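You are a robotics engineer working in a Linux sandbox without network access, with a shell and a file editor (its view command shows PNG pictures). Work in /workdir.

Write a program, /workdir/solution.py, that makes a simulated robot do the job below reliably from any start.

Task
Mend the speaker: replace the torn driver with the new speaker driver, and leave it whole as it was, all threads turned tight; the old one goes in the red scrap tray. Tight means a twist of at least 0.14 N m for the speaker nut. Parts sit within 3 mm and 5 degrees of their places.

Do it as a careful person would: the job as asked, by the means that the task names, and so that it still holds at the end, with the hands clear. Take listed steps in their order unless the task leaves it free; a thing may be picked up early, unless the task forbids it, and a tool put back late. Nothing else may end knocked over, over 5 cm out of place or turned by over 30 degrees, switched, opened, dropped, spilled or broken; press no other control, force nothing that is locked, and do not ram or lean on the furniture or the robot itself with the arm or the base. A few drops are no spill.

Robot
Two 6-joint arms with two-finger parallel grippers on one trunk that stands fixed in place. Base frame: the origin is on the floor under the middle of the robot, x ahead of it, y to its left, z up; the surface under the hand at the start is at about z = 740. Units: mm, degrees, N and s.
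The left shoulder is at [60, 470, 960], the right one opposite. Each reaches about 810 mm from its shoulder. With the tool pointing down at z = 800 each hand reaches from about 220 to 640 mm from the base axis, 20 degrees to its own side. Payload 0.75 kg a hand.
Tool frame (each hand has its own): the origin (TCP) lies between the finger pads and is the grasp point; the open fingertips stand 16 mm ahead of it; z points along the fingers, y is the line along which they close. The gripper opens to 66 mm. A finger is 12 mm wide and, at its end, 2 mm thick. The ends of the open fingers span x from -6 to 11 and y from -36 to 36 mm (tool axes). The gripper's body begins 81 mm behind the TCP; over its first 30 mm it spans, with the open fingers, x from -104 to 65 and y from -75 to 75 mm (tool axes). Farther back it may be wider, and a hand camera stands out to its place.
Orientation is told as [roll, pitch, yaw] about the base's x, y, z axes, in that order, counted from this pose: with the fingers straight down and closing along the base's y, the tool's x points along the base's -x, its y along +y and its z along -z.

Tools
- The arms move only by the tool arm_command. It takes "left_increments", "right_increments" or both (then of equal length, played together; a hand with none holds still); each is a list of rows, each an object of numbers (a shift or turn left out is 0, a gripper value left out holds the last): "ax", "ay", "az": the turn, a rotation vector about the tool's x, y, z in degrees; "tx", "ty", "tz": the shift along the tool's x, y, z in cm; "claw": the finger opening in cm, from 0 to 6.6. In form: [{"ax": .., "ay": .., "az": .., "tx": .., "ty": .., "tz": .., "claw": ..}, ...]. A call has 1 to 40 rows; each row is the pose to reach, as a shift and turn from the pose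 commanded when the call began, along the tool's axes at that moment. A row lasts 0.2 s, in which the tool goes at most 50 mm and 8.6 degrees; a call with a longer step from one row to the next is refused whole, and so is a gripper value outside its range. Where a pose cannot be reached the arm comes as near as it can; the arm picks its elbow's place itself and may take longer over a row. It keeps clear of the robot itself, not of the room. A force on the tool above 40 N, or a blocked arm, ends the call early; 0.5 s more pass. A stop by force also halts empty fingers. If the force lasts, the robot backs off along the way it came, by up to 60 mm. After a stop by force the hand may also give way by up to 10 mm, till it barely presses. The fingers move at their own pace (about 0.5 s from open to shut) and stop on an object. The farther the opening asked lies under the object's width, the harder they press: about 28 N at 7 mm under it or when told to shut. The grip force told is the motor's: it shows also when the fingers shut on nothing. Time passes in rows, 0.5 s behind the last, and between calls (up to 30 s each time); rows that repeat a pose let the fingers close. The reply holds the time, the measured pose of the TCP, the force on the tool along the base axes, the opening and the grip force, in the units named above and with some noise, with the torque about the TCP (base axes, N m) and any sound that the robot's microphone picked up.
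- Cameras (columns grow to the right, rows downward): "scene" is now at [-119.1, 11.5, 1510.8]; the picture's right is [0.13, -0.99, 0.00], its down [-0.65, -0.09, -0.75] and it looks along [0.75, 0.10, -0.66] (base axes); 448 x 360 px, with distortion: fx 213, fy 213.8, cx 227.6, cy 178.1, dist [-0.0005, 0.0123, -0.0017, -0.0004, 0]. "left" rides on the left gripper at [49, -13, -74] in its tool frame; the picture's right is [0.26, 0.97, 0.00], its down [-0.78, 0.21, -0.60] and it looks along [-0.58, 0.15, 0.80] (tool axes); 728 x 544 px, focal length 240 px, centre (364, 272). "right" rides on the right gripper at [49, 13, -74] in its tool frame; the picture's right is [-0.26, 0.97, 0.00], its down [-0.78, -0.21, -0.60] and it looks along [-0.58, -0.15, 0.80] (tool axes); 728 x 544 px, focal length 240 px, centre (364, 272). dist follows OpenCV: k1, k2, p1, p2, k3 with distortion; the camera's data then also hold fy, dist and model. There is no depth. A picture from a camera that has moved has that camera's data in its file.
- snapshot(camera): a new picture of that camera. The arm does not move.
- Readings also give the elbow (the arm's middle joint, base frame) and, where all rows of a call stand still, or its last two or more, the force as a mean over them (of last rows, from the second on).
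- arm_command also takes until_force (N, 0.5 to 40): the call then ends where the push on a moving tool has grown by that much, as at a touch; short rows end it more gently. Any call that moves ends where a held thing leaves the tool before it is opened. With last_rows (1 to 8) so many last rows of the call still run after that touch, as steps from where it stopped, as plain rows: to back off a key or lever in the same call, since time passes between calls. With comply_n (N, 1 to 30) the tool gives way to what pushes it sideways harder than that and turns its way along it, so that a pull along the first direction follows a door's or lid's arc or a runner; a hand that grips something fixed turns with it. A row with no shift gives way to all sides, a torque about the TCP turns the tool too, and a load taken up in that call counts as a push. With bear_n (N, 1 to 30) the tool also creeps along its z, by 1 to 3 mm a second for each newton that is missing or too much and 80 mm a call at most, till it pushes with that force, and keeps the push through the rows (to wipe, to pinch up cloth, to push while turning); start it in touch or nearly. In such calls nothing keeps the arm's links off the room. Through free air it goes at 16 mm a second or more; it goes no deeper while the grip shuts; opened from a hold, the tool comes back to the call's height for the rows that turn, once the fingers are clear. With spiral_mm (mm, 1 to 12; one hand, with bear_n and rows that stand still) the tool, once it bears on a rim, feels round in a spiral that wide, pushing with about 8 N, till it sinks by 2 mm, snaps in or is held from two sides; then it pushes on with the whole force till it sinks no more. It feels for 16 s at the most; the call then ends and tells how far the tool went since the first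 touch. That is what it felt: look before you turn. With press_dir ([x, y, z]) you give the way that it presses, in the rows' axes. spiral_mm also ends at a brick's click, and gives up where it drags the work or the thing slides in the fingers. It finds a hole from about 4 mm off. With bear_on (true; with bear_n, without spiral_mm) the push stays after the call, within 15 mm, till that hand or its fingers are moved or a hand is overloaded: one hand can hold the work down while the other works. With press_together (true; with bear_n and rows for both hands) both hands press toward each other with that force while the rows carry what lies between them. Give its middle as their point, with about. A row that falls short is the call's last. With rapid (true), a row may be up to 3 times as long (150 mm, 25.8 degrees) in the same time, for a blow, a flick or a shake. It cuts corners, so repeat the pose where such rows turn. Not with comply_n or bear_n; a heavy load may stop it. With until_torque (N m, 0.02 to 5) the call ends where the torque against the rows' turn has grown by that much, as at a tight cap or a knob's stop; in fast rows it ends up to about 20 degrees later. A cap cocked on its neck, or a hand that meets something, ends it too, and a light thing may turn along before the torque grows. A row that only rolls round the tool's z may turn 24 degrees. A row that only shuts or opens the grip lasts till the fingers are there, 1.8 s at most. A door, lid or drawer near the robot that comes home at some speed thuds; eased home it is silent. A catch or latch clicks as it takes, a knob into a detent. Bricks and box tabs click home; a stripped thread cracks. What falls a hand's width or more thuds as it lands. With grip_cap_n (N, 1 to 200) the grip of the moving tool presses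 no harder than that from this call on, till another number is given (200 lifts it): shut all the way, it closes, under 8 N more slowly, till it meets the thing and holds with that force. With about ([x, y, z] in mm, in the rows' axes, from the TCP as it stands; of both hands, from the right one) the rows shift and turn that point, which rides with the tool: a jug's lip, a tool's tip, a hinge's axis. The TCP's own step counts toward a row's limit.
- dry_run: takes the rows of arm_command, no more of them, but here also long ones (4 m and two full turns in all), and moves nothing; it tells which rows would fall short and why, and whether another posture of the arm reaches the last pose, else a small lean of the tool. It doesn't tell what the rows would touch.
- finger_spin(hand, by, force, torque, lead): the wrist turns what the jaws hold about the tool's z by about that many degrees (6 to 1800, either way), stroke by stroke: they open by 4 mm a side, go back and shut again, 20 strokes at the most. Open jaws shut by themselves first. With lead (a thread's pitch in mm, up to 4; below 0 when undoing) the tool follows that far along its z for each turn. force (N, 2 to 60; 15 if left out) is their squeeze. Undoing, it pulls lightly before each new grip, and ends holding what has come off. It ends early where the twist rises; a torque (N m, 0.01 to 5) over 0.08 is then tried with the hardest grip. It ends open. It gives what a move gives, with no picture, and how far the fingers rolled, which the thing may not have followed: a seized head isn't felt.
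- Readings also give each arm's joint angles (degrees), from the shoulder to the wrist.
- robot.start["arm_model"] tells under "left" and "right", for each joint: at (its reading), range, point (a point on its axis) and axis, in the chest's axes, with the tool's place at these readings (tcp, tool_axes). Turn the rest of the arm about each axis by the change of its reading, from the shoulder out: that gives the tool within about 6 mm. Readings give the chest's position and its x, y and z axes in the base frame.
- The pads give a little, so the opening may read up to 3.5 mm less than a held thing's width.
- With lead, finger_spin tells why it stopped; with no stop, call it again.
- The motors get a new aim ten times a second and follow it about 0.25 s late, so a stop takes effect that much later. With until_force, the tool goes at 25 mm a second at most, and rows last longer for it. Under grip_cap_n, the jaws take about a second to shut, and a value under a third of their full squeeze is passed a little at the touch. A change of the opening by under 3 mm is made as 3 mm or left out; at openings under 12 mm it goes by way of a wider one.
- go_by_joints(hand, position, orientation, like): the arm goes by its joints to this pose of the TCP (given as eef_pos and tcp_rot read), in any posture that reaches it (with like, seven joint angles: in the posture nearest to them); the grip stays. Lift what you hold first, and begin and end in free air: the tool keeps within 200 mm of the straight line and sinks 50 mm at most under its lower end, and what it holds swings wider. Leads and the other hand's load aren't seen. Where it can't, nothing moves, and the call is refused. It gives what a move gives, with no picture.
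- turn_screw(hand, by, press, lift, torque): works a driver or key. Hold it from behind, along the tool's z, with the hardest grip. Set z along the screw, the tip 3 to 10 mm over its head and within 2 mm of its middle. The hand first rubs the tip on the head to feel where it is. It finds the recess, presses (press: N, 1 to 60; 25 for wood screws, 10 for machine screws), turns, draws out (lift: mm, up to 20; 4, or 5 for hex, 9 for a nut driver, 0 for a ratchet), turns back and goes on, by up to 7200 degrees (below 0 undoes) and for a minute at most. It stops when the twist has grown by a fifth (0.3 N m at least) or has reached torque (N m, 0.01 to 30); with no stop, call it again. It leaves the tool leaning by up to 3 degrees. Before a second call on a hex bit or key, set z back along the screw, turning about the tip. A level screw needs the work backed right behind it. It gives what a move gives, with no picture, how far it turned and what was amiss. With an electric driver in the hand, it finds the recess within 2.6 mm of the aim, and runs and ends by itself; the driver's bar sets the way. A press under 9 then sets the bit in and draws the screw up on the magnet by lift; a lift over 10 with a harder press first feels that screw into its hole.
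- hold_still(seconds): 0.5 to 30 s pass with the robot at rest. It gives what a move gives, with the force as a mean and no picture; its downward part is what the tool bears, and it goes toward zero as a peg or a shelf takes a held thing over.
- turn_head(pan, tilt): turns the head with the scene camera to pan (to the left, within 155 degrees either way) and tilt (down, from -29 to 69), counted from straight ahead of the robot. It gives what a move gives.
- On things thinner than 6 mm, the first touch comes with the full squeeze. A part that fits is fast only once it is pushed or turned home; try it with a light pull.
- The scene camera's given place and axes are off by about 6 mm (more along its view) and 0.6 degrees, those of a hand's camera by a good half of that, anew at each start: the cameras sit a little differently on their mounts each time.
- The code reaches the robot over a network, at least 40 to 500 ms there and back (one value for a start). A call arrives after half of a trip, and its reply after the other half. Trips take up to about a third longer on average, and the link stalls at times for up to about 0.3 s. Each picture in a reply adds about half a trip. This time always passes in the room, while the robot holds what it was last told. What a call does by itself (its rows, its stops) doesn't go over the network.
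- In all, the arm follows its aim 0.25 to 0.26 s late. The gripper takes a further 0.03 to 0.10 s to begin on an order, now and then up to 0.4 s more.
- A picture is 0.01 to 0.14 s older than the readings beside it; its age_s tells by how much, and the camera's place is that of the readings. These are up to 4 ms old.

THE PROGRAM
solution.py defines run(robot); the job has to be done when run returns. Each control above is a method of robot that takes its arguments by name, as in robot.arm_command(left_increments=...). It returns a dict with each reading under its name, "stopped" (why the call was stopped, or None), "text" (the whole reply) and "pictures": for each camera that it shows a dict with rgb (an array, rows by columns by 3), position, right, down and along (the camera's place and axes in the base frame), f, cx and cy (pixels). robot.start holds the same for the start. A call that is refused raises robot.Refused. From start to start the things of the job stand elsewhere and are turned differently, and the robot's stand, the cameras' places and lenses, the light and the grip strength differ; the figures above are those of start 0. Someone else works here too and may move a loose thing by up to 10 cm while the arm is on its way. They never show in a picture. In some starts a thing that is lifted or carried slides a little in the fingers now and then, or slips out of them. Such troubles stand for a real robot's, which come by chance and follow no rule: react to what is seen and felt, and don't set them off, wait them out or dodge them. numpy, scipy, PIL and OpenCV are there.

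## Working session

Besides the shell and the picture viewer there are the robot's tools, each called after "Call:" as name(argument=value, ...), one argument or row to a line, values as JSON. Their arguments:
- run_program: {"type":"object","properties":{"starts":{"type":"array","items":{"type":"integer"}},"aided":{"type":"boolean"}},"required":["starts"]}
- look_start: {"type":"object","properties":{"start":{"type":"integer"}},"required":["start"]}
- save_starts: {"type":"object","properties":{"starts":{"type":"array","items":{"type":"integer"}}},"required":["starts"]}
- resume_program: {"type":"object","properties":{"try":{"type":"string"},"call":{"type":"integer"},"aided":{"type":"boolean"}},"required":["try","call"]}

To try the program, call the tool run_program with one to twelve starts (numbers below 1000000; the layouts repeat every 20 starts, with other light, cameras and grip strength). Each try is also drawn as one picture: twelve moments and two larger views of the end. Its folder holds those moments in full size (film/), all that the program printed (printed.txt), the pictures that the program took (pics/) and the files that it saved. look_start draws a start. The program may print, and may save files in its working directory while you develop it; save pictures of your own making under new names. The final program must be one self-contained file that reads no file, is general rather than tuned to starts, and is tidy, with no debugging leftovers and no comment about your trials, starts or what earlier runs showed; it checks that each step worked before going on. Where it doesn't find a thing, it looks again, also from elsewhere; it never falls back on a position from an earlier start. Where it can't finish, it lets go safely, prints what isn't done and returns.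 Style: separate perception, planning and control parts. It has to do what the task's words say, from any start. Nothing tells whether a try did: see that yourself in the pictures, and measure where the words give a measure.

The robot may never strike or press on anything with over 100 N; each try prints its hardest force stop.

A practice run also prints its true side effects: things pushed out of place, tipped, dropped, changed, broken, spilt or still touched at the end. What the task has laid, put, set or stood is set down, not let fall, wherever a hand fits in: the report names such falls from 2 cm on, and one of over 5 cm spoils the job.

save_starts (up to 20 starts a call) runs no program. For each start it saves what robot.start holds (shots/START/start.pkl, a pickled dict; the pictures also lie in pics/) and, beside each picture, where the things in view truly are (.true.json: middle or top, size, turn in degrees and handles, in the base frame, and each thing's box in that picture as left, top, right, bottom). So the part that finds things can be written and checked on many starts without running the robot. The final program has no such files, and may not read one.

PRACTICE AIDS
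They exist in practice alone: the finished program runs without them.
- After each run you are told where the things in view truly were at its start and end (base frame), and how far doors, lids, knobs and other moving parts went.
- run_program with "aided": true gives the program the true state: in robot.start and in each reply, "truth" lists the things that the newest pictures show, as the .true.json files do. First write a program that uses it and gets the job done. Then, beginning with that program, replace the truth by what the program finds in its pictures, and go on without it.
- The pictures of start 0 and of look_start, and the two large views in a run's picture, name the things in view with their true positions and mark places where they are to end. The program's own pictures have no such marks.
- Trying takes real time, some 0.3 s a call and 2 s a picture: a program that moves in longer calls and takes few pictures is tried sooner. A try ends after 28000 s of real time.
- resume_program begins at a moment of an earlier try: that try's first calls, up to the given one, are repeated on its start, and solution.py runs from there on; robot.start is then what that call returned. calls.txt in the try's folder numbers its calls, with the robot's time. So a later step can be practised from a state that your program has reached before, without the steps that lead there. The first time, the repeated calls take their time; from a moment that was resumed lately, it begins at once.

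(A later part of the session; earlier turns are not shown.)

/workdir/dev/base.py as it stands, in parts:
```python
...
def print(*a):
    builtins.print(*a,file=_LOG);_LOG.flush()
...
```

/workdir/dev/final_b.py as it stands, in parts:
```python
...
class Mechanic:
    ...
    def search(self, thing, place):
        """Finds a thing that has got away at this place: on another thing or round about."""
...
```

```bash
cd /workdir; cat b.sh; f=runs/039_start154/log.txt; grep -n "==== STEP" $f; grep -m3 "<nut" $f | cut -c1-420; echo; awk '/==== STEP 12/,/==== STEP 14/' $f | grep "^  l #\|WRING" | cut -c1-330 | sed -n 1,75p
```

```text
# b.sh [run dir] [step] [stop] [hook file]
cd /workdir
cat src/10_geometry.py src/05_debug.py src/[2-5]*.py > solution.py
if [ -n "$1" ] && [ "$1" != "-" ]; then f=$(ls -d runs/$1*| head -1)/ck$(printf %02d $2).pkl; sed -i "s#^RESUME=None#RESUME='/workdir/$f'#" solution.py; echo $f; grep "==== STEP $2 " $(dirname $f)/log.txt; fi
if [ -n "$3" ]; then sed -i "s#^STOP=99#STOP=$3#" solution.py; fi
if [ -n "$4" ]; then sed -i "s#^HOOK=None#HOOK='/workdir/dev/$4.py'#" solution.py; fi
python3 -m py_compile solution.py
1:==== STEP 0 finding the speaker and the new driver call 0 real 1 cpu 1
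13:==== STEP 1 bringing the speaker within reach of both hands call 7 real 43 cpu 10
40:==== STEP 2 taking the grille off call 26 real 100 cpu 12
106:==== STEP 3 bringing the new driver within reach call 73 real 282 cpu 20
107:==== STEP 4 taking the first nut off call 73 real 282 cpu 20
201:==== STEP 5 taking the second nut off call 136 real 497 cpu 25
284:==== STEP 6 taking the clamp plate off call 193 real 719 cpu 29
310:==== STEP 7 finding the torn driver call 211 real 761 cpu 31
315:==== STEP 8 putting the torn driver in the scrap tray call 213 real 764 cpu 32
351:==== STEP 9 fitting the new driver call 238 real 821 cpu 35
399:==== STEP 10 fitting the clamp plate call 267 real 938 cpu 39
446:==== STEP 11 screwing the first nut on call 295 real 1031 cpu 43
536:==== STEP 12 screwing the second nut on and tight call 353 real 1317 cpu 48
947:==== STEP 13 screwing the first nut tight call 598 real 2390 cpu 67
1119:==== STEP 14 pressing the grille on call 700 real 2773 cpu 75
1207:==== STEP 15 putting the speaker back call 768 real 3005 cpu 80
1234:==== STEP 16 making sure that the grille is latched call 787 real 3066 cpu 83
1235:==== STEP 17 drawing the hands back call 787 real 3066 cpu 83
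  l #76 t=206.7 n=4 p=[355.3  23.9 855.9] q6=145 lag=[-0.5 -0.9  0.3  0.2 -0.4 -0.3] F=[ 5. -8. -1.] T=[0.05 0.02 0.04] w=38.1 g=0.1   <body 354.0 93.0 789.0 y-89.0 t0> <nut 352.0 163.0 826.0 y-89.0 t0> <nut 355.0 23.0 826.0 y-89.0 t0>
  l #78 t=212.1 n=19 p=[355.4  24.4 854.3] q6=145 lag=[-0.2 -0.2 -0.2  0.3  0.2 -0.1] F=[-0.4  1.3  0.1] T=[-0.06 -0.08 -0.03] w=38.1 g=0.0   <body 354.0 93.0 789.0 y-89.0 t0> <nut 352.0 163.0 826.0 y-89.0 t0> <nut 355.0 23.0 826.0 y-89.0 t0>
  l #79 t=216.6 n=19 p=[357.   24.4 856.1] q6=145 lag=[ 0.  -0.1  0.  -0.   0.1  0.1] F=[ 2.4 -4.   0.1] T=[0.11 0.02 0.01] w=38.1 g=0.1   <body 354.0 93.0 789.0 y-89.0 t0> <nut 352.0 163.0 826.0 y-89.0 t0> <nut 355.0 23.0 826.0 y-89.0 t0>

  l #354 t=1102.5 n=13 p=[253.4 139.6 838.1] q6=58 lag=[-0.   1.1 -0.   0.2  0.1 -0.1] F=[1.2 0.2 2.4] T=[ 0.02  0.01 -0.06] w=66.0 g=0.1   <body 319.0 89.0 789.0 y-85.0 t0> <clamp 319.0 89.0 815.0 y-85.0 t0> <nut 248.0 140.0 756.0 y-106.0 t0> <nut 324.0 19.0 826.0 y179.0 t0>
  l #356 t=1104.6 n=3 p=[255.2 139.6 791.1] q6=58 lag=[-0.4  1.4  0.1 -0.  -0.3 -0.6] F=[ 0.4 -1.7  1.3] T=[-0.01  0.03  0.08] w=38.1 g=0.1   <body 319.0 89.0 789.0 y-85.0 t0> <clamp 319.0 89.0 815.0 y-85.0 t0> <nut 248.0 140.0 756.0 y-106.0 t0> <nut 324.0 19.0 826.0 y179.0 t0>
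  l #358 t=1109.9 n=19 p=[254.8 140.9 788.8] q6=57 lag=[-0.   0.4 -0.2 -0.   0.   0.2] F=[-0.4  1.2 -0.4] T=[-0.09 -0.01  0.06] w=38.1 g=0.0   <body 319.0 89.0 789.0 y-85.0 t0> <clamp 319.0 89.0 815.0 y-85.0 t0> <nut 248.0 140.0 756.0 y-106.0 t0>
  l #359 t=1115.5 n=24 p=[255.4 141.5 768. ] q6=58 lag=[ 0.   0.1 -0.1  0.2  0.2 -0.3] F=[ 0.6 -0.7 -0.5] T=[ 0.05  0.   -0.01] w=38.1 g=0.1   <body 319.0 89.0 789.0 y-85.0 t0> <clamp 319.0 89.0 815.0 y-85.0 t0> <nut 248.0 140.0 756.0 y-106.0 t0>
  l #360 t=1116.9 n=2 p=[255.8 141.1 768.3] q6=58 lag=[ 0.   0.1 -0.1  0.   0.2  0. ] F=[ 1.3 -2.9 -0.4] T=[ 0.05 -0.01 -0.01] w=20.5 g=33.1   <body 319.0 89.0 789.0 y-85.0 t0> <clamp 319.0 89.0 815.0 y-85.0 t0> <nut 248.0 141.0 756.0 y-105.0 t0>
  l #362 t=1123.0 n=23 p=[257.  140.2 783.5] q6=58 lag=[ 0.1  0.2 -0.1  0.1  0.4 -0.2] F=[ 1.3 -2.3 -0.8] T=[0.08 0.01 0.01] w=20.5 g=33.4   <body 319.0 89.0 789.0 y-85.0 t0> <clamp 319.0 89.0 815.0 y-85.0 t0> <nut 250.0 140.0 771.0 y-105.0 t1>
  l #363 t=1128.0 n=21 p=[316.5 161.  855.2] q6=143 lag=[-0.2  0.6  0.4 -0.2 -0.1  0.5] F=[ 0.5 -0.2  0.6] T=[ 0.08 -0.04 -0.07] w=20.5 g=32.8   <body 319.0 89.0 789.0 y-85.0 t0> <clamp 319.0 89.0 815.0 y-85.0 t0> <nut 312.0 157.0 843.0 y-11.0 t0>
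  l #364 t=1132.7 n=19 p=[314.5 162.3 854.4] q6=143 lag=[-0.1 -0.1 -0.  -0.3 -0.2  0. ] F=[-1.1  0.6 -1.4] T=[0.06 0.04 0.02] w=20.5 g=33.0   <body 319.0 89.0 789.0 y-85.0 t0> <clamp 319.0 89.0 815.0 y-85.0 t0> <nut 310.0 159.0 840.0 y-10.0 t0>
  l #366 t=1134.6 n=1 p=[315.6 163.  858.3] q6=143 lag=[-0.3 -0.7 -0.2 -0.3 -0.2 -0.2] F=[ 0.2 -1.1 -3.3] T=[0.   0.02 0.06] w=20.5 g=33.0   <body 319.0 89.0 789.0 y-85.0 t0> <clamp 319.0 89.0 815.0 y-85.0 t0> <nut 311.0 160.0 843.0 y-11.0 t0>
  l #367 t=1139.2 n=19 p=[316.1 161.6 857.7] q6=143 lag=[-0.  -0.1  0.1 -0.3  0.   0.2] F=[-1.2  2.  -0.8] T=[-0.07 -0.04  0.08] w=20.5 g=32.9   <body 319.0 89.0 789.0 y-85.0 t0> <clamp 319.0 89.0 815.0 y-85.0 t0> <nut 312.0 159.0 843.0 y-10.0 t0>
  l #369 t=1144.7 n=19 p=[315.5 162.6 856.7] q6=142 lag=[ 0.1  0.1  0.1 -0.4 -0.2  0.3] F=[ 0.  -0.4 -0.4] T=[-0.02  0.01  0.  ] w=20.5 g=33.4   <body 319.0 89.0 789.0 y-85.0 t0> <clamp 319.0 89.0 815.0 y-85.0 t0> <nut 311.0 160.0 842.0 y-10.0 t0>
  l #370 t=1149.7 n=21 p=[314.7 162.9 846.8] q6=143 lag=[-0.1  0.2 -0.  -0.2  0.6  0.1] F=[ 0.5 -3.7 -0.8] T=[-0.07  0.   -0.01] w=20.5 g=33.8   <body 318.0 90.0 789.0 y-84.0 t0> <clamp 318.0 90.0 815.0 y-84.0 t0> <nut 310.0 160.0 832.0 y-10.0 t0>
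  l #371 t=1152.2 n=9 p=[315.3 162.5 845.6] q6=143 lag=[-0.1  0.6  0.2 -0.1  0.2 -0. ] F=[-0.6 -0.5  7.7] T=[0.06 0.11 0.01] w=20.5 g=32.7   <body 318.0 90.0 789.0 y-84.0 t0> <clamp 318.0 90.0 815.0 y-84.0 t0> <nut 311.0 159.0 831.0 y-10.0 t0>
  l #372 t=1156.4 n=17 p=[311.1 161.4 845.1] q6=-134 lag=[-0.   0.2  0.1  0.  -0.5 -0.4] F=[-1.1  0.5  7.6] T=[0.17 0.07 0.1 ] w=20.5 g=33.1 {'rapid': True}  <body 317.0 92.0 790.0 y-84.0 t1> <clamp 318.0 92.0 816.0 y-83.0 t1> <nut 310.0 161.0 831.0 y73.0 t1>
  l #373 t=1162.8 n=28 p=[312.1 161.8 845.4] q6=-134 lag=[ 0.1 -0.3 -0.4  0.2  0.3 -0.1] F=[-0.8  1.5 -4.6] T=[-0.02  0.03 -0.05] w=20.5 g=33.3   <body 318.0 92.0 790.0 y-85.0 t0> <clamp 318.0 92.0 816.0 y-85.0 t0> <nut 311.0 162.0 831.0 y73.0 t0>
  l #374 t=1167.2 n=18 p=[311.9 161.9 844.9] q6=-134 lag=[ 0.1 -0.  -0.   0.1  0.1 -0.1] F=[1.  0.2 0.8] T=[0.09 0.02 0.09] w=20.5 g=33.3   <body 317.0 92.0 789.0 y-84.0 t0> <clamp 318.0 93.0 815.0 y-84.0 t0> <nut 311.0 162.0 830.0 y73.0 t0>
  l #375 t=1168.7 n=4 p=[312.3 160.3 850.3] q6=-134 lag=[-0.3 -0.7 -0.2 -0.1  0.6 -0.2] F=[ 1.2 -1.3 -2.7] T=[-0.02 -0.08 -0.03] w=44.4 g=0.1   <body 317.0 92.0 789.0 y-84.0 t0> <clamp 318.0 93.0 815.0 y-84.0 t0> <nut 311.0 162.0 830.0 y73.0 t0>
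  l #376 t=1175.2 n=28 p=[315.5 163.5 843.4] q6=135 lag=[-0.1  0.1  0.   0.1  0.2 -0.3] F=[ 0.6 -1.1 -0.9] T=[-0.01 -0.04 -0.01] w=44.4 g=0.1 {'rapid': True}  <body 317.0 92.0 789.0 y-84.0 t0> <clamp 318.0 93.0 815.0 y-84.0 t0> <nut 311.0 162.0 830.0 y73.0 t0>
  l #377 t=1177.1 n=2 p=[315.2 163.6 843.4] q6=135 lag=[-0.1  0.1  0.  -0.   0.2 -0.2] F=[ 0.2 -1.8  0.7] T=[ 0.01 -0.17  0.04] w=20.5 g=32.7   <body 317.0 92.0 789.0 y-84.0 t0> <clamp 318.0 93.0 816.0 y-84.0 t0> <nut 311.0 162.0 830.0 y73.0 t0>
  l #378 t=1181.1 n=16 p=[312.2 162.5 842.6] q6=-134 lag=[ 0.1  0.1  0.4  0.1 -0.8 -0.6] F=[-1.   1.8  6.2] T=[ 0.08 -0.03  0.06] w=20.5 g=33.0 {'rapid': True, 'until_torque': 0.12}  <body 317.0 93.0 789.0 y-84.0 t0> <clamp 317.0 94.0 816.0 y-84.0 t0> <nut 309.0 163.0 830.0 y163.0 t0>
  l #379 t=1182.6 n=4 p=[310.8 163.4 850. ] q6=-134 lag=[-0.3 -0.6 -0.3  0.1 -0.1 -0.1] F=[-0.3  0.7 -3.5] T=[-0.09 -0.05  0.  ] w=44.4 g=0.1   <body 317.0 93.0 789.0 y-84.0 t0> <clamp 317.0 94.0 815.0 y-84.0 t0> <nut 309.0 163.0 830.0 y163.0 t0>
  l #380 t=1189.1 n=28 p=[315.6 165.4 841.1] q6=135 lag=[-0.   0.  -0.   0.1  0.3 -0.3] F=[ 2.5 -3.2  0.3] T=[0.09 0.03 0.03] w=44.4 g=0.2 {'rapid': True}  <body 317.0 93.0 789.0 y-84.0 t0> <clamp 317.0 94.0 815.0 y-84.0 t0> <nut 309.0 163.0 830.0 y163.0 t0>
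  l #381 t=1190.5 n=2 p=[315.  165.8 841.1] q6=134 lag=[ 0.   0.  -0.1 -0.1  0.1 -0.1] F=[ 0.1 -1.5  0.1] T=[-0.05 -0.1   0.06] w=20.5 g=32.6   <body 317.0 93.0 790.0 y-84.0 t0> <clamp 318.0 94.0 816.0 y-84.0 t0> <nut 310.0 163.0 830.0 y163.0 t1>
  l #382 t=1194.5 n=16 p=[310.5 165.  840.2] q6=-134 lag=[ 0.1  0.1 -0.   0.1 -0.5 -0.9] F=[-0.5  2.7  3.4] T=[ 0.   -0.09  0.05] w=20.5 g=33.1 {'rapid': True, 'until_torque': 0.12}  <body 316.0 96.0 790.0 y-84.0 t0> <clamp 317.0 96.0 816.0 y-84.0 t0> <nut 309.0 165.0 829.0 y-106.0 t1>
  l #383 t=1196.1 n=4 p=[310.  165.2 848.3] q6=-134 lag=[-0.2 -0.8 -0.4 -0.1  0.4  0.2] F=[-0.3 -0.2 -3.3] T=[0.02 0.   0.  ] w=44.4 g=0.1   <body 316.0 95.0 789.0 y-84.0 t0> <clamp 316.0 96.0 815.0 y-84.0 t0> <nut 308.0 165.0 829.0 y-106.0 t0>
  l #384 t=1202.5 n=28 p=[313.5 167.7 840.7] q6=135 lag=[-0.   0.  -0.1 -0.   0.4 -0.2] F=[ 1.  -1.8 -0.8] T=[ 0.04 -0.06  0.01] w=44.4 g=0.1 {'rapid': True}  <body 316.0 95.0 789.0 y-84.0 t0> <clamp 316.0 96.0 815.0 y-84.0 t0> <nut 308.0 165.0 829.0 y-106.0 t0>
  l #385 t=1203.9 n=2 p=[313.  167.8 840.8] q6=135 lag=[-0.1  0.  -0.1 -0.   0.2 -0.2] F=[ 0.9 -2.3  0.1] T=[ 0.05 -0.03  0.02] w=20.5 g=33.2   <body 316.0 96.0 790.0 y-84.0 t0> <clamp 316.0 96.0 816.0 y-84.0 t0> <nut 308.0 165.0 829.0 y-106.0 t0>
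  l #386 t=1209.9 n=16 p=[310.3 165.6 840.2] q6=-134 lag=[ 0.1  0.   0.3  0.2 -0.8 -0.9] F=[0.5 0.4 3.8] T=[-0.02  0.08  0.08] w=20.5 g=33.0 {'rapid': True, 'until_torque': 0.12}  <body 316.0 96.0 789.0 y-84.0 t0> <clamp 316.0 97.0 816.0 y-84.0 t0> <nut 308.0 166.0 828.0 y-16.0 t0>
  l #387 t=1211.5 n=4 p=[309.9 164.8 849.6] q6=-134 lag=[-0.3 -0.5 -0.3 -0.1  0.3 -0. ] F=[ 1.6 -1.8 -1.7] T=[ 0.03  0.04 -0.03] w=44.4 g=0.0   <body 316.0 96.0 789.0 y-84.0 t0> <clamp 316.0 97.0 815.0 y-84.0 t0> <nut 308.0 166.0 828.0 y-16.0 t0>
  l #388 t=1217.9 n=28 p=[315.  168.  840.2] q6=135 lag=[ 0.1 -0.2  0.2  0.1  0.4 -0.3] F=[ 2.2 -2.4 -1.1] T=[ 0.03  0.03 -0.05] w=44.4 g=0.0 {'rapid': True}  <body 316.0 96.0 789.0 y-84.0 t0> <clamp 316.0 97.0 815.0 y-84.0 t0> <nut 308.0 166.0 828.0 y-16.0 t0>
  l #389 t=1219.7 n=2 p=[314.2 168.2 840.1] q6=135 lag=[ 0.  -0.1  0.1 -0.   0.4 -0.3] F=[ 1.3 -1.3  0. ] T=[ 0.07 -0.04  0.01] w=20.5 g=33.4   <body 317.0 96.0 789.0 y-84.0 t0> <clamp 318.0 97.0 816.0 y-84.0 t0> <nut 310.0 166.0 828.0 y-16.0 t0>
  l #390 t=1226.0 n=16 p=[311.7 165.8 839.2] q6=-134 lag=[ 0.3 -0.   0.3  0.1 -0.7 -0. ] F=[-0.3  3.   4.8] T=[ 0.18 -0.01  0.06] w=20.5 g=33.0 {'rapid': True, 'until_torque': 0.12}  <body 317.0 96.0 789.0 y-84.0 t0> <clamp 318.0 97.0 815.0 y-84.0 t0> <nut 309.0 166.0 828.0 y74.0 t0>
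  l #391 t=1227.6 n=4 p=[312.  165.5 847.9] q6=-134 lag=[ 0.3 -0.7 -0.3  0.3  0.5 -0.3] F=[ 1.  -2.2 -2.3] T=[-0.02 -0.05  0.04] w=44.4 g=0.1   <body 317.0 96.0 789.0 y-84.0 t0> <clamp 318.0 97.0 815.0 y-84.0 t0> <nut 309.0 166.0 828.0 y74.0 t0>
  l #392 t=1234.0 n=28 p=[314.9 168.1 840.4] q6=134 lag=[-0.1  0.  -0.   0.2  0.6 -0.2] F=[ 1.5 -2.2  0.1] T=[ 0.09  0.05 -0.01] w=44.4 g=0.2 {'rapid': True}  <body 317.0 96.0 789.0 y-84.0 t0> <clamp 318.0 97.0 815.0 y-84.0 t0> <nut 309.0 166.0 828.0 y74.0 t0>
  l #393 t=1235.4 n=2 p=[314.2 168.2 840.2] q6=134 lag=[-0.1  0.  -0.1  0.1  0.6 -0.2] F=[ 0.8 -1.6 -0.4] T=[ 0.1  -0.07 -0.06] w=20.5 g=32.9   <body 317.0 96.0 789.0 y-84.0 t0> <clamp 318.0 97.0 816.0 y-84.0 t0> <nut 310.0 166.0 828.0 y74.0 t0>
  l #394 t=1241.0 n=16 p=[311.7 166.4 839.3] q6=-134 lag=[ 0.4  0.2  0.   0.1 -0.5 -0.3] F=[-0.8  1.9  6.1] T=[0.17 0.   0.03] w=20.5 g=33.3 {'rapid': True, 'until_torque': 0.12}  <body 317.0 97.0 789.0 y-84.0 t0> <clamp 317.0 97.0 815.0 y-84.0 t0> <nut 309.0 167.0 827.0 y164.0 t0>
  l #395 t=1242.5 n=4 p=[312.1 166.1 847.4] q6=-135 lag=[-0.3 -0.7 -0.3  0.3  0.5 -0.2] F=[-0.1 -1.8 -2.7] T=[-0.05 -0.04  0.03] w=44.4 g=0.1   <body 317.0 97.0 789.0 y-84.0 t0> <clamp 317.0 97.0 815.0 y-84.0 t0> <nut 309.0 167.0 827.0 y164.0 t0>
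  l #396 t=1249.0 n=28 p=[313.1 170.7 838.9] q6=135 lag=[-0.1  0.1 -0.3  0.1  0.5 -0.3] F=[-1.1  0.2 -0.5] T=[ 0.   -0.06 -0.04] w=44.4 g=0.0 {'rapid': True}  <body 317.0 97.0 789.0 y-84.0 t0> <clamp 317.0 97.0 815.0 y-84.0 t0> <nut 309.0 167.0 827.0 y164.0 t0>
  l #397 t=1250.9 n=2 p=[312.8 170.9 839.1] q6=135 lag=[-0.1  0.1 -0.2 -0.   0.2 -0.3] F=[-0.2  0.9 -0.3] T=[-0.11  0.    0.02] w=20.5 g=32.7   <body 316.0 97.0 790.0 y-84.0 t0> <clamp 316.0 97.0 816.0 y-84.0 t0> <nut 308.0 167.0 827.0 y164.0 t0>
  l #398 t=1256.5 n=16 p=[309.6 168.6 838.1] q6=-134 lag=[ 0.4  0.2 -0.1  0.1 -0.3 -0.4] F=[-0.3  1.5  4.5] T=[0.12 0.02 0.14] w=20.5 g=33.1 {'rapid': True, 'until_torque': 0.12}  <body 316.0 99.0 790.0 y-84.0 t0> <clamp 317.0 99.0 816.0 y-84.0 t0> <nut 309.0 169.0 827.0 y-106.0 t0>
  l #399 t=1258.0 n=4 p=[309.6 168.8 848.8] q6=-134 lag=[-0.2 -0.5 -0.3  0.1  0.1 -0.2] F=[ 0.6 -0.3 -3.6] T=[-0.09 -0.06  0.04] w=44.4 g=0.0   <body 316.0 99.0 789.0 y-84.0 t0> <clamp 317.0 99.0 815.0 y-84.0 t0> <nut 309.0 168.0 827.0 y-106.0 t0>
  l #400 t=1264.4 n=28 p=[312.5 171.4 839.3] q6=135 lag=[-0.  -0.  -0.1 -0.   0.3 -0.3] F=[ 2.5 -1.1 -1.3] T=[-0.07 -0.05  0.  ] w=44.4 g=0.1 {'rapid': True}  <body 316.0 99.0 789.0 y-84.0 t0> <clamp 317.0 99.0 815.0 y-84.0 t0> <nut 309.0 168.0 827.0 y-106.0 t0>
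  l #401 t=1265.8 n=2 p=[312.  171.7 839.6] q6=135 lag=[-0.  -0.  -0.  -0.1  0.  -0.3] F=[-0.7 -1.6 -0.9] T=[-0.02 -0.02  0.05] w=20.5 g=32.5   <body 315.0 99.0 790.0 y-84.0 t0> <clamp 316.0 99.0 816.0 y-84.0 t0> <nut 307.0 168.0 827.0 y-106.0 t0>
  l #402 t=1268.6 n=10 p=[312.7 166.3 839. ] q6=0 lag=[ 0.2  0.6 -0.7 -0.   0.3 -0.2] F=[-3.3  3.1  0.4] T=[-0.1  -0.1   0.12] w=20.5 g=33.5 {'rapid': True, 'until_torque': 0.12}  <body 315.0 99.0 789.0 y-83.0 t0> <clamp 315.0 100.0 815.0 y-83.0 t0> <nut 306.0 169.0 826.0 y119.0 t0>
  l #403 t=1270.2 n=4 p=[313.  167.1 847.8] q6=-0 lag=[ 0.3 -0.5 -0.6  0.1  0.6 -0.2] F=[ 2.2 -0.8 -2.1] T=[-0.04 -0.05 -0.02] w=44.4 g=0.1   <body 315.0 99.0 789.0 y-83.0 t0> <clamp 315.0 100.0 815.0 y-83.0 t0> <nut 306.0 169.0 826.0 y119.0 t0>
  l #404 t=1275.4 n=22 p=[311.7 171.  840.2] q6=135 lag=[ 0.1 -0.1  0.1 -0.1  0.2 -0.1] F=[ 1.3 -1.4 -0.2] T=[ 0.05  0.02 -0.01] w=44.4 g=0.1 {'rapid': True}  <body 315.0 99.0 789.0 y-83.0 t0> <clamp 315.0 100.0 815.0 y-83.0 t0> <nut 306.0 169.0 826.0 y119.0 t0>
  l #405 t=1276.8 n=2 p=[311.3 171.  840.1] q6=135 lag=[ 0.  -0.   0.1 -0.1  0.2 -0.2] F=[-0.4 -0.7 -0.1] T=[ 0.07 -0.05 -0.01] w=20.9 g=33.0   <body 315.0 99.0 790.0 y-83.0 t1> <clamp 315.0 100.0 816.0 y-83.0 t1> <nut 307.0 169.0 827.0 y119.0 t1>
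  l #406 t=1289.7 n=32 p=[310.1 166.4 839.7] q6=-54 lag=[ 0.2  0.5 -0.1 -0.3  0.1 -0.5] F=[-1.5  1.9  4.5] T=[0.08 0.13 0.15] w=20.7 g=32.2 {'until_torque': 0.09}  <body 315.0 99.0 789.0 y-83.0 t0> <clamp 315.0 100.0 816.0 y-83.0 t0> <nut 306.0 169.0 826.0 y-67.0 t0>
  l #407 t=1291.2 n=4 p=[310.1 168.  845.9] q6=-53 lag=[ 0.4 -0.8 -0.5 -0.   0.4 -0.1] F=[ 0.9  0.2 -2.7] T=[-0.01 -0.08  0.03] w=43.8 g=0.1   <body 315.0 99.0 789.0 y-83.0 t0> <clamp 315.0 100.0 816.0 y-83.0 t0> <nut 306.0 169.0 826.0 y-67.0 t0>
  l #408 t=1296.9 n=24 p=[310.  173.5 839.9] q6=134 lag=[-0.   0.2 -0.2  0.1  0.1 -0.2] F=[ 0.9 -2.  -0.4] T=[ 0.06  0.03 -0.05] w=43.8 g=0.0 {'rapid': True}  <body 315.0 99.0 789.0 y-83.0 t0> <clamp 315.0 100.0 816.0 y-83.0 t0> <nut 306.0 169.0 826.0 y-67.0 t0>
  l #409 t=1298.2 n=2 p=[309.7 173.5 839.9] q6=135 lag=[-0.1  0.2 -0.2  0.1  0.1 -0.3] F=[-0.5  0.4 -0.7] T=[-0.08  0.02 -0.01] w=20.9 g=33.0   <body 314.0 99.0 790.0 y-83.0 t0> <clamp 314.0 100.0 816.0 y-83.0 t0> <nut 305.0 169.0 826.0 y-67.0 t0>
  l #410 t=1299.5 n=32 p=[310.3 173.8 839.8] q6=131 lag=[0. 0. 0. 0. 0. 0.] F=[ 0.1  0.  -0.7] T=[-0.06 -0.06 -0.16] w=20.7 g=33.3 {'until_torque': 0.09} stopped in row 3 (left hand): the torque grew by the amount asked <body 314.0 100.0 789.0 y-83.0 t0> <clamp 314.0 100.0 816.0 y-82.0 t0> <nut 305.0 169.0 826.0 y-74.0 t0>
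  l #411 t=1301.5 n=6 p=[310.8 173.5 840. ] q6=126 lag=[ 0.1  0.4  0.2 -0.2  0.1 -0.5] F=[-2.   2.6  3. ] T=[-0.02 -0.05  0.11] w=20.7 g=33.4   <body 314.0 100.0 789.0 y-83.0 t0> <clamp 314.0 100.0 816.0 y-82.0 t0> <nut 305.0 169.0 826.0 y-78.0 t0>
  l #412 t=1303.5 n=6 p=[311.3 173.7 839.9] q6=122 lag=[ 0.   0.5  0.1  0.1  0.1 -0.8] F=[-0.1 -0.4  0.6] T=[0.01 0.07 0.12] w=20.7 g=32.8   <body 314.0 100.0 789.0 y-83.0 t0> <clamp 314.0 100.0 816.0 y-83.0 t0> <nut 306.0 169.0 826.0 y-81.0 t0>
  l #413 t=1305.5 n=6 p=[311.7 174.5 839.8] q6=118 lag=[ 0.2  0.4  0.1 -0.3 -0.1 -0.4] F=[-0.5  1.5  6.5] T=[-0.05  0.06  0.02] w=20.9 g=33.5   <body 314.0 100.0 789.0 y-83.0 t0> <clamp 314.0 100.0 816.0 y-83.0 t0> <nut 306.0 169.0 826.0 y-83.0 t0>
  l #414 t=1307.4 n=6 p=[312.4 175.1 839.9] q6=114 lag=[ 0.1  0.4  0.3  0.1 -0.2 -0.9] F=[0.1 0.4 2.4] T=[-0.09  0.01  0.12] w=20.9 g=32.4   <body 314.0 100.0 789.0 y-83.0 t0> <clamp 314.0 101.0 816.0 y-83.0 t0> <nut 306.0 170.0 826.0 y-83.0 t0>
  l #415 t=1309.4 n=6 p=[312.9 175.4 839.8] q6=110 lag=[ 0.   0.4  0.2  0.1 -0.  -0.8] F=[-0.9  0.4  4.3] T=[-0.03 -0.01  0.06] w=20.9 g=32.9   <body 314.0 101.0 789.0 y-83.0 t0> <clamp 314.0 101.0 816.0 y-83.0 t0> <nut 306.0 170.0 826.0 y-84.0 t0>
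  l #416 t=1311.3 n=6 p=[313.5 175.9 839.5] q6=105 lag=[ 0.   0.4  0.2  0.2 -0.  -0.8] F=[ 0.1 -0.1  1.2] T=[-0.07  0.01  0.11] w=20.7 g=33.0   <body 314.0 101.0 789.0 y-83.0 t0> <clamp 314.0 101.0 816.0 y-83.0 t0> <nut 306.0 170.0 826.0 y-84.0 t0>
  l #417 t=1313.3 n=6 p=[314.1 176.3 839.6] q6=101 lag=[ 0.1  0.4  0.2  0.  -0.  -0.5] F=[ 1.4 -0.3  1.3] T=[ 0.   -0.06  0.03] w=20.2 g=33.1   <body 314.0 101.0 789.0 y-83.0 t0> <clamp 314.0 101.0 816.0 y-83.0 t0> <nut 305.0 171.0 826.0 y-84.0 t0>
  l #418 t=1315.3 n=6 p=[314.7 176.6 839.7] q6=97 lag=[ 0.1  0.4  0.1 -0.   0.1 -1. ] F=[ 2.9 -2.3  2.6] T=[0.03 0.12 0.15] w=20.2 g=32.8   <body 314.0 101.0 789.0 y-83.0 t0> <clamp 314.0 102.0 816.0 y-83.0 t0> <nut 306.0 171.0 826.0 y-84.0 t0>
WRING 0.066 [ 0.04  0.05 -0.05  0.05 -0.01  0.04 -0.04  0.08] 0.033
  l #419 t=1316.5 n=2 p=[314.4 177.1 839.7] q6=97 lag=[-0.  -0.   0.   0.1 -0.2 -0.2] F=[ 0.2 -0.2 -0.9] T=[-0.05 -0.08 -0.07] w=38.3 g=0.0   <body 314.0 101.0 789.0 y-83.0 t0> <clamp 314.0 102.0 816.0 y-83.0 t0> <nut 306.0 171.0 826.0 y-84.0 t0>
  l #420 t=1318.0 n=4 p=[312.9 179.4 862.4] q6=97 lag=[ 0.  -0.7 -0.6  0.2  0.1 -0.2] F=[-0.3  0.  -3. ] T=[-0.05 -0.05  0.01] w=38.3 g=0.0   <body 314.0 101.0 789.0 y-83.0 t0> <clamp 314.0 102.0 816.0 y-83.0 t0> <nut 306.0 171.0 826.0 y-84.0 t0>
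  l #421 t=1322.9 n=20 p=[316.4 106.8 897.9] q6=-2 lag=[ 0.2  0.4 -1.   0.3  0.6 -1. ] F=[-3.5  5.4 -1.4] T=[-0.03 -0.04  0.02] w=66.0 g=0.0   <body 314.0 101.0 789.0 y-83.0 t0> <clamp 314.0 102.0 816.0 y-83.0 t0> <nut 306.0 171.0 826.0 y-84.0 t0>
  l #423 t=1330.3 n=28 p=[313.7 140.6 909.6] q6=147 lag=[-0.3 -0.8  0.9 -0.1 -0.3  0.5] F=[ 4.1 -5.7 -0.2] T=[ 0.07  0.03 -0.07] w=66.0 g=0.0   <body 314.0 101.0 789.0 y-83.0 t0> <clamp 314.0 102.0 816.0 y-83.0 t0> <nut 306.0 171.0 826.0 y-84.0 t0> <nut 323.0 32.0 826.0 y-175.0 t0>
  l #425 t=1332.5 n=3 p=[308.5 173.6 857.1] q6=145 lag=[-0.3  0.6  0.5 -0.2 -0.5 -0.1] F=[-0.3 -0.8  1.8] T=[0.07 0.05 0.04] w=38.1 g=0.2   <body 314.0 101.0 789.0 y-83.0 t0> <clamp 314.0 102.0 816.0 y-83.0 t0> <nut 306.0 171.0 826.0 y-84.0 t0>
  l #427 t=1340.2 n=19 p=[308.1 173.5 855.2] q6=145 lag=[-0.1 -0.2 -0.1 -0.   0.3 -0.1] F=[ 0.4 -1.2 -0.4] T=[ 0.07  0.   -0.02] w=38.1 g=0.1   <body 314.0 101.0 789.0 y-83.0 t0> <clamp 314.0 102.0 816.0 y-83.0 t0> <nut 306.0 171.0 826.0 y-84.0 t0>
  l #428 t=1344.8 n=19 p=[307.  175.5 857.5] q6=145 lag=[ 0.   0.1  0.  -0.1 -0.6  0. ] F=[-1.6  1.7 -0.5] T=[ 0.01 -0.01  0.01] w=38.1 g=0.0   <body 314.0 101.0 789.0 y-83.0 t0> <clamp 314.0 102.0 816.0 y-83.0 t0> <nut 306.0 171.0 826.0 y-84.0 t0>
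  l #429 t=1349.4 n=19 p=[308.  172.6 857.7] q6=145 lag=[-0.2  0.1  0.   0.1  0.2 -0.1] F=[ 1.1  0.4 -0.2] T=[-0.08 -0.06 -0.01] w=38.1 g=0.1   <body 314.0 101.0 789.0 y-83.0 t0> <clamp 314.0 102.0 816.0 y-83.0 t0> <nut 306.0 171.0 826.0 y-84.0 t0>
  l #430 t=1353.4 n=16 p=[308.6 174.4 840. ] q6=145 lag=[-0.   0.1 -0.1  0.2  0.1 -0.3] F=[-0.6  0.2  0.6] T=[-0.04 -0.05 -0.02] w=38.1 g=0.1   <body 314.0 101.0 789.0 y-83.0 t0> <clamp 314.0 102.0 816.0 y-83.0 t0> <nut 306.0 171.0 826.0 y-84.0 t0>
  l #431 t=1354.8 n=2 p=[308.8 174.5 840.1] q6=145 lag=[ 0.   0.1 -0.1  0.2  0.1 -0.3] F=[ 0.8  2.3 -0.3] T=[-0.08 -0.02  0.09] w=20.9 g=33.2   <body 314.0 101.0 789.0 y-83.0 t0> <clamp 314.0 101.0 816.0 y-83.0 t0> <nut 305.0 171.0 826.0 y-84.0 t0>
  l #432 t=1356.4 n=4 p=[308.6 176.  846.5] q6=145 lag=[-0.1 -0.8 -0.3  0.1 -0.   0.1] F=[-1.2 -0.2 -3. ] T=[-0.06 -0.08 -0.04] w=43.8 g=0.1   <body 314.0 101.0 789.0 y-83.0 t0> <clamp 314.0 102.0 816.0 y-83.0 t0> <nut 305.0 171.0 826.0 y-84.0 t0>
  l #433 t=1361.2 n=20 p=[313.2 172.  839.2] q6=55 lag=[ 0.1 -0.1  0.1 -0.1  0.2  0.2] F=[ 2.9 -2.1 -0.3] T=[ 0.14  0.02 -0.03] w=43.8 g=0.0 {'rapid': True}  <body 314.0 101.0 789.0 y-83.0 t0> <clamp 314.0 102.0 816.0 y-83.0 t0> <nut 305.0 171.0 826.0 y-84.0 t0>
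  l #434 t=1363.0 n=2 p=[313.  172.  839.2] q6=55 lag=[ 0.  -0.1  0.  -0.1  0.2  0.2] F=[ 0.9 -1.8  0.2] T=[-0.1  -0.05  0.12] w=20.9 g=32.9   <body 314.0 102.0 789.0 y-83.0 t0> <clamp 314.0 102.0 816.0 y-83.0 t0> <nut 305.0 171.0 826.0 y-84.0 t0>
  l #435 t=1364.6 n=4 p=[311.9 174.  846. ] q6=55 lag=[ 0.4 -0.9 -0.4 -0.2 -0.1  0.4] F=[-0.7  0.6 -3.4] T=[-0.08 -0.01 -0.04] w=43.8 g=0.0   <body 314.0 102.0 789.0 y-83.0 t0> <clamp 314.0 102.0 816.0 y-83.0 t0> <nut 305.0 171.0 826.0 y-84.0 t0>
```

```bash
cd /workdir; cat > dev/wr2.py <<'E'
import re,glob,sys,numpy as np
w=lambda a:int(round((a+180)%360-180))
for d in sorted(sum((glob.glob(f'/workdir/runs/{p}*') for p in sys.argv[1:]),[])):
    step=None;out={};first={}
    for l in open(d+'/log.txt'):
        m=re.match(r'==== STEP (\d+) (.*) call',l)
        if m: step=m.group(2)
        if l.startswith('  l #'):
            b=re.search(r'<body (\S+) (\S+) \S+ y([-\d.]+)',l)
            if not b: continue
            bx,by,byaw=map(float,b.groups())
            for x in re.findall(r'<nut ([-\d.]+) ([-\d.]+) ([-\d.]+) y([-\d.]+)',l):
                n=tuple(map(float,x))
                if n[2]<=827 and n[2]>=824 and 60<np.hypot(n[0]-bx,n[1]-by)<80:
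                    k='A' if n[1]<by else 'B'
                    first.setdefault(k,w(n[3]-byaw)); out[k]=(w(n[3]-byaw),n[2]);cur=k if True else None
                    p=np.array(re.search(r'p=\[([^\]]*)\]',l).group(1).split(),float)
                    if np.hypot(n[0]-p[0],n[1]-p[1])<25: near=k
        if l.startswith('WRING'):
            out.setdefault('w'+near,[]).append(f"{out[near][0]}:{float(l.split()[-1]):.2f}")
    if 'wA' in out: print(d[-8:],first,'A',out['A'],' '.join(out['wA']),'| B',out['B'],' '.join(out.get('wB',[])))
E
python3 dev/wr2.py 036 038 039
```

```text
start105 {'B': 0, 'A': 0} A (-174, 826.0) -174:0.18 | B (-120, 826.0) -104:0.17 -119:0.15 -119:0.18
start107 {'B': 0, 'A': 0} A (-180, 826.0) -180:0.18 | B (57, 826.0) 57:0.19
start108 {'B': 0, 'A': 0} A (150, 826.0) -120:0.03 150:0.19 | B (21, 826.0) 30:0.18 22:0.13 21:0.15
start110 {'B': 0, 'A': 0} A (148, 826.0) 148:0.18 | B (33, 826.0) 33:0.19
start113 {'B': 0, 'A': 0} A (-41, 826.0) 56:0.04 -26:0.14 -41:0.18 | B (-94, 826.0) -94:0.19
start114 {'B': 0, 'A': 0} A (112, 826.0) 112:0.19 | B (29, 826.0) 29:0.22
start116 {'B': 0, 'A': 0} A (64, 826.0) 64:0.20 | B (-171, 826.0) -145:0.14 -172:0.14 -171:0.19
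start117 {'B': 0, 'A': 0} A (56, 826.0) 61:0.17 56:0.20 | B (26, 826.0) 26:0.20
start119 {'B': 0, 'A': 0} A (-2, 826.0) -2:0.19 | B (-20, 826.0) -19:0.16 -20:0.22
start120 {'B': 0, 'A': 0} A (33, 826.0) 50:0.18 37:0.23 33:0.24 | B (37, 826.0) 36:0.17 37:0.22 37:0.22
start121 {'B': 0, 'A': 0} A (154, 826.0) -122:0.02 155:0.18 154:0.21 154:0.22 | B (12, 826.0) 25:0.12 23:0.15 14:0.18 12:0.17
start123 {'B': 0, 'A': 0} A (170, 826.0) 176:0.23 170:0.23 | B (57, 826.0) 59:0.19 57:0.23
start124 {'B': 0, 'A': 0} A (110, 826.0) 116:0.19 110:0.24 | B (-4, 826.0) -3:0.19 -4:0.20
start126 {'B': 0, 'A': 0} A (56, 826.0) 74:0.16 59:0.23 56:0.23 | B (-10, 826.0) -7:0.17 -8:0.22 -10:0.18
start129 {'B': 0, 'A': 0} A (110, 826.0) 117:0.21 110:0.23 | B (-97, 826.0) -94:0.21 -97:0.23
start131 {'B': 0, 'A': 0} A (130, 826.0) 132:0.21 130:0.27 | B (37, 826.0) 40:0.22 38:0.21
start132 {'B': 0, 'A': 0} A (141, 826.0) 147:0.18 141:0.26 | B (64, 826.0) 66:0.21 64:0.22
start135 {'B': 0, 'A': 0} A (109, 826.0) 115:0.21 109:0.20 | B (11, 826.0) 18:0.09 15:0.17 12:0.20 10:0.20
start138 {'B': 0, 'A': 0} A (134, 826.0) 145:0.19 134:0.24 | B (-5, 826.0) -5:0.18 -6:0.23
start139 {'B': 0, 'A': 0} A (-28, 826.0) 52:0.04 -14:0.16 -24:0.22 -28:0.20 | B (54, 826.0) 55:0.20 53:0.20
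start140 {'B': 0, 'A': 0} A (130, 826.0) 163:0.23 130:0.22 | B (20, 826.0) 23:0.16 21:0.19 20:0.23
start142 {'B': 0, 'A': 0} A (-51, 826.0) 58:0.04 -14:0.14 -16:0.23 -51:0.19 | B (26, 826.0) 28:0.17 26:0.21 25:0.19
start143 {'B': 0, 'A': 0} A (157, 826.0) -134:0.02 160:0.21 157:0.20 | B (46, 826.0) 52:0.12 50:0.16 47:0.17 47:0.20
start145 {'B': 0, 'A': 0} A (111, 826.0) 177:0.04 124:0.18 116:0.24 111:0.23 | B (-18, 826.0) -11:0.12 -12:0.16 -15:0.14 -17:0.12 -18:0.24
start147 {'B': 0, 'A': 0} A (3, 826.0) 125:0.03 11:0.17 10:0.19 3:0.24 | B (59, 826.0) 67:0.17 63:0.16 61:0.18 59:0.16
start150 {'B': 0, 'A': 0} A (138, 826.0) -164:0.04 148:0.21 138:0.26 | B (-6, 826.0) -3:0.20 -6:0.23
start153 {'B': 0, 'A': 0} A (-30, 826.0) 0:0.15 -10:0.23 -31:0.21 | B (-56, 826.0) -56:0.22 -56:0.20
start154 {'B': 0, 'A': 0} A (155, 826.0) -134:0.04 174:0.18 161:0.23 155:0.25 | B (-25, 826.0) -1:0.03 -7:0.14 -10:0.15 -15:0.14 -20:0.15 -22:0.14 -25:0.17
start156 {'B': 0, 'A': 0} A (140, 826.0) 158:0.16 141:0.23 140:0.24 | B (24, 826.0) 25:0.21 23:0.23
start157 {'B': 0, 'A': 0} A (17, 826.0) 33:0.17 19:0.28 17:0.24 | B (37, 826.0) 41:0.17 39:0.20 37:0.24
start159 {'A': 0, 'B': 0} A (130, 826.0) 139:0.20 130:0.21 | B (-102, 826.0) -90:0.04 -99:0.23 -102:0.19
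```

```bash
cd /workdir; cat > dev/wr3.py <<'E'
import re,glob,sys,numpy as np
w=lambda a:int(round((a+180)%360-180))
for d in sorted(sum((glob.glob(f'/workdir/runs/{p}*') for p in sys.argv[1:]),[])):
    step='';out={};last={};eng={};near=None;W={'A':[],'B':[]}
    for l in open(d+'/log.txt'):
        m=re.match(r'==== STEP (\d+) (.*) call',l)
        if m: step=m.group(2)
        if 'screwing' not in step and 'starting' not in step: continue
        if l.startswith('  l #'):
            b=re.search(r'<body (\S+) (\S+) \S+ y([-\d.]+)',l)
            if not b: continue
            bx,by,byaw=map(float,b.groups())
            p=np.array(re.search(r'p=\[([^\]]*)\]',l).group(1).split(),float)
            for x in re.findall(r'<nut ([-\d.]+) ([-\d.]+) ([-\d.]+) y([-\d.]+)',l):
                n=tuple(map(float,x))
                if n[2]<=833 and n[2]>=824 and 60<np.hypot(n[0]-bx,n[1]-by)<80 and np.hypot(n[0]-p[0],n[1]-p[1])<25:
                    k=near='A' if n[1]<by else 'B'
                    if k not in eng and 'rapid' in l and k in last: eng[k]=last[k]
                    last[k]=(w(n[3]-byaw),n[2])
        if l.startswith('WRING') and near in eng:
            W[near].append(f"{w(eng[near][0]-last[near][0]-90)}:{float(l.split()[-1]):.2f}")
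    if W['A']: print(d[-8:],'B',eng['B'][1],' '.join(W['B']),'   | A',eng['A'][1],' '.join(W['A']))
E
python3 dev/wr3.py 036 038 039
```

```text
start105 B 831.0 -1:0.17 14:0.15 14:0.18    | A 831.0 -141:0.18
start107 B 831.0 -13:0.19    | A 831.0 -104:0.18
start108 B 831.0 -11:0.18 -3:0.13 -2:0.15    | A 831.0 -165:0.03 -75:0.19
start110 B 831.0 -18:0.19    | A 831.0 -104:0.18
start113 B 831.0 -12:0.19    | A 831.0 -161:0.04 -79:0.14 -64:0.18
start114 B 831.0 -15:0.22    | A 831.0 -98:0.19
start116 B 831.0 7:0.14 34:0.14 33:0.19    | A 831.0 -169:0.20
start117 B 831.0 -11:0.20    | A 831.0 -107:0.17 -102:0.20
start119 B 831.0 -27:0.16 -26:0.22    | A 831.0 -72:0.19
start120 B 831.0 -22:0.17 -23:0.22 -23:0.22    | A 831.0 -95:0.18 -82:0.23 -78:0.24
start121 B 831.0 -12:0.12 -10:0.15 -1:0.18 1:0.17    | A 831.0 -165:0.02 -82:0.18 -81:0.21 -81:0.22
start123 B 831.0 -15:0.19 -13:0.23    | A 831.0 -101:0.23 -95:0.23
start124 B 831.0 -14:0.19 -13:0.20    | A 831.0 -100:0.19 -94:0.24
start126 B 831.0 -11:0.17 -10:0.22 -8:0.18    | A 831.0 -114:0.16 -99:0.23 -96:0.23
start129 B 831.0 -13:0.21 -10:0.23    | A 831.0 -103:0.21 -96:0.23
start131 B 831.0 -26:0.22 -24:0.21    | A 831.0 -86:0.21 -84:0.27
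start132 B 831.0 -11:0.21 -9:0.22    | A 831.0 -102:0.18 -96:0.26
start135 B 831.0 -5:0.09 -2:0.17 1:0.20 3:0.20    | A 831.0 -99:0.21 -93:0.20
start138 B 831.0 -13:0.18 -12:0.23    | A 831.0 -102:0.19 -91:0.24
start139 B 831.0 -11:0.20 -9:0.20    | A 831.0 -157:0.04 -91:0.16 -81:0.22 -77:0.20
start140 B 831.0 -9:0.16 -7:0.19 -6:0.23    | A 831.0 -88:0.23 -55:0.22
start142 B 831.0 -14:0.17 -12:0.21 -11:0.19    | A 831.0 -164:0.04 -92:0.14 -90:0.23 -55:0.19
start143 B 831.0 -8:0.12 -6:0.16 -3:0.17 -3:0.20    | A 831.0 -152:0.02 -86:0.21 -83:0.20
start145 B 831.0 -6:0.12 -5:0.16 -2:0.14 0:0.12 1:0.24    | A 831.0 -162:0.04 -109:0.18 -101:0.24 -96:0.23
start147 B 831.0 -23:0.17 -19:0.16 -17:0.18 -15:0.16    | A 831.0 -170:0.03 -56:0.17 -55:0.19 -48:0.24
start150 B 831.0 -13:0.20 -10:0.23    | A 831.0 -153:0.04 -105:0.21 -95:0.26
start153 B 831.0 -15:0.22 -15:0.20    | A 831.0 -106:0.15 -96:0.23 -75:0.21
start154 B 831.0 -15:0.03 -9:0.14 -6:0.15 -1:0.14 4:0.15 6:0.14 9:0.17    | A 831.0 178:0.04 -130:0.18 -117:0.23 -111:0.25
start156 B 831.0 -12:0.21 -10:0.23    | A 831.0 -111:0.16 -94:0.23 -93:0.24
start157 B 831.0 -27:0.17 -25:0.20 -23:0.24    | A 831.0 -108:0.17 -94:0.28 -92:0.24
start159 B 831.0 -17:0.04 -8:0.23 -5:0.19    | A 831.0 -94:0.20 -85:0.21
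```

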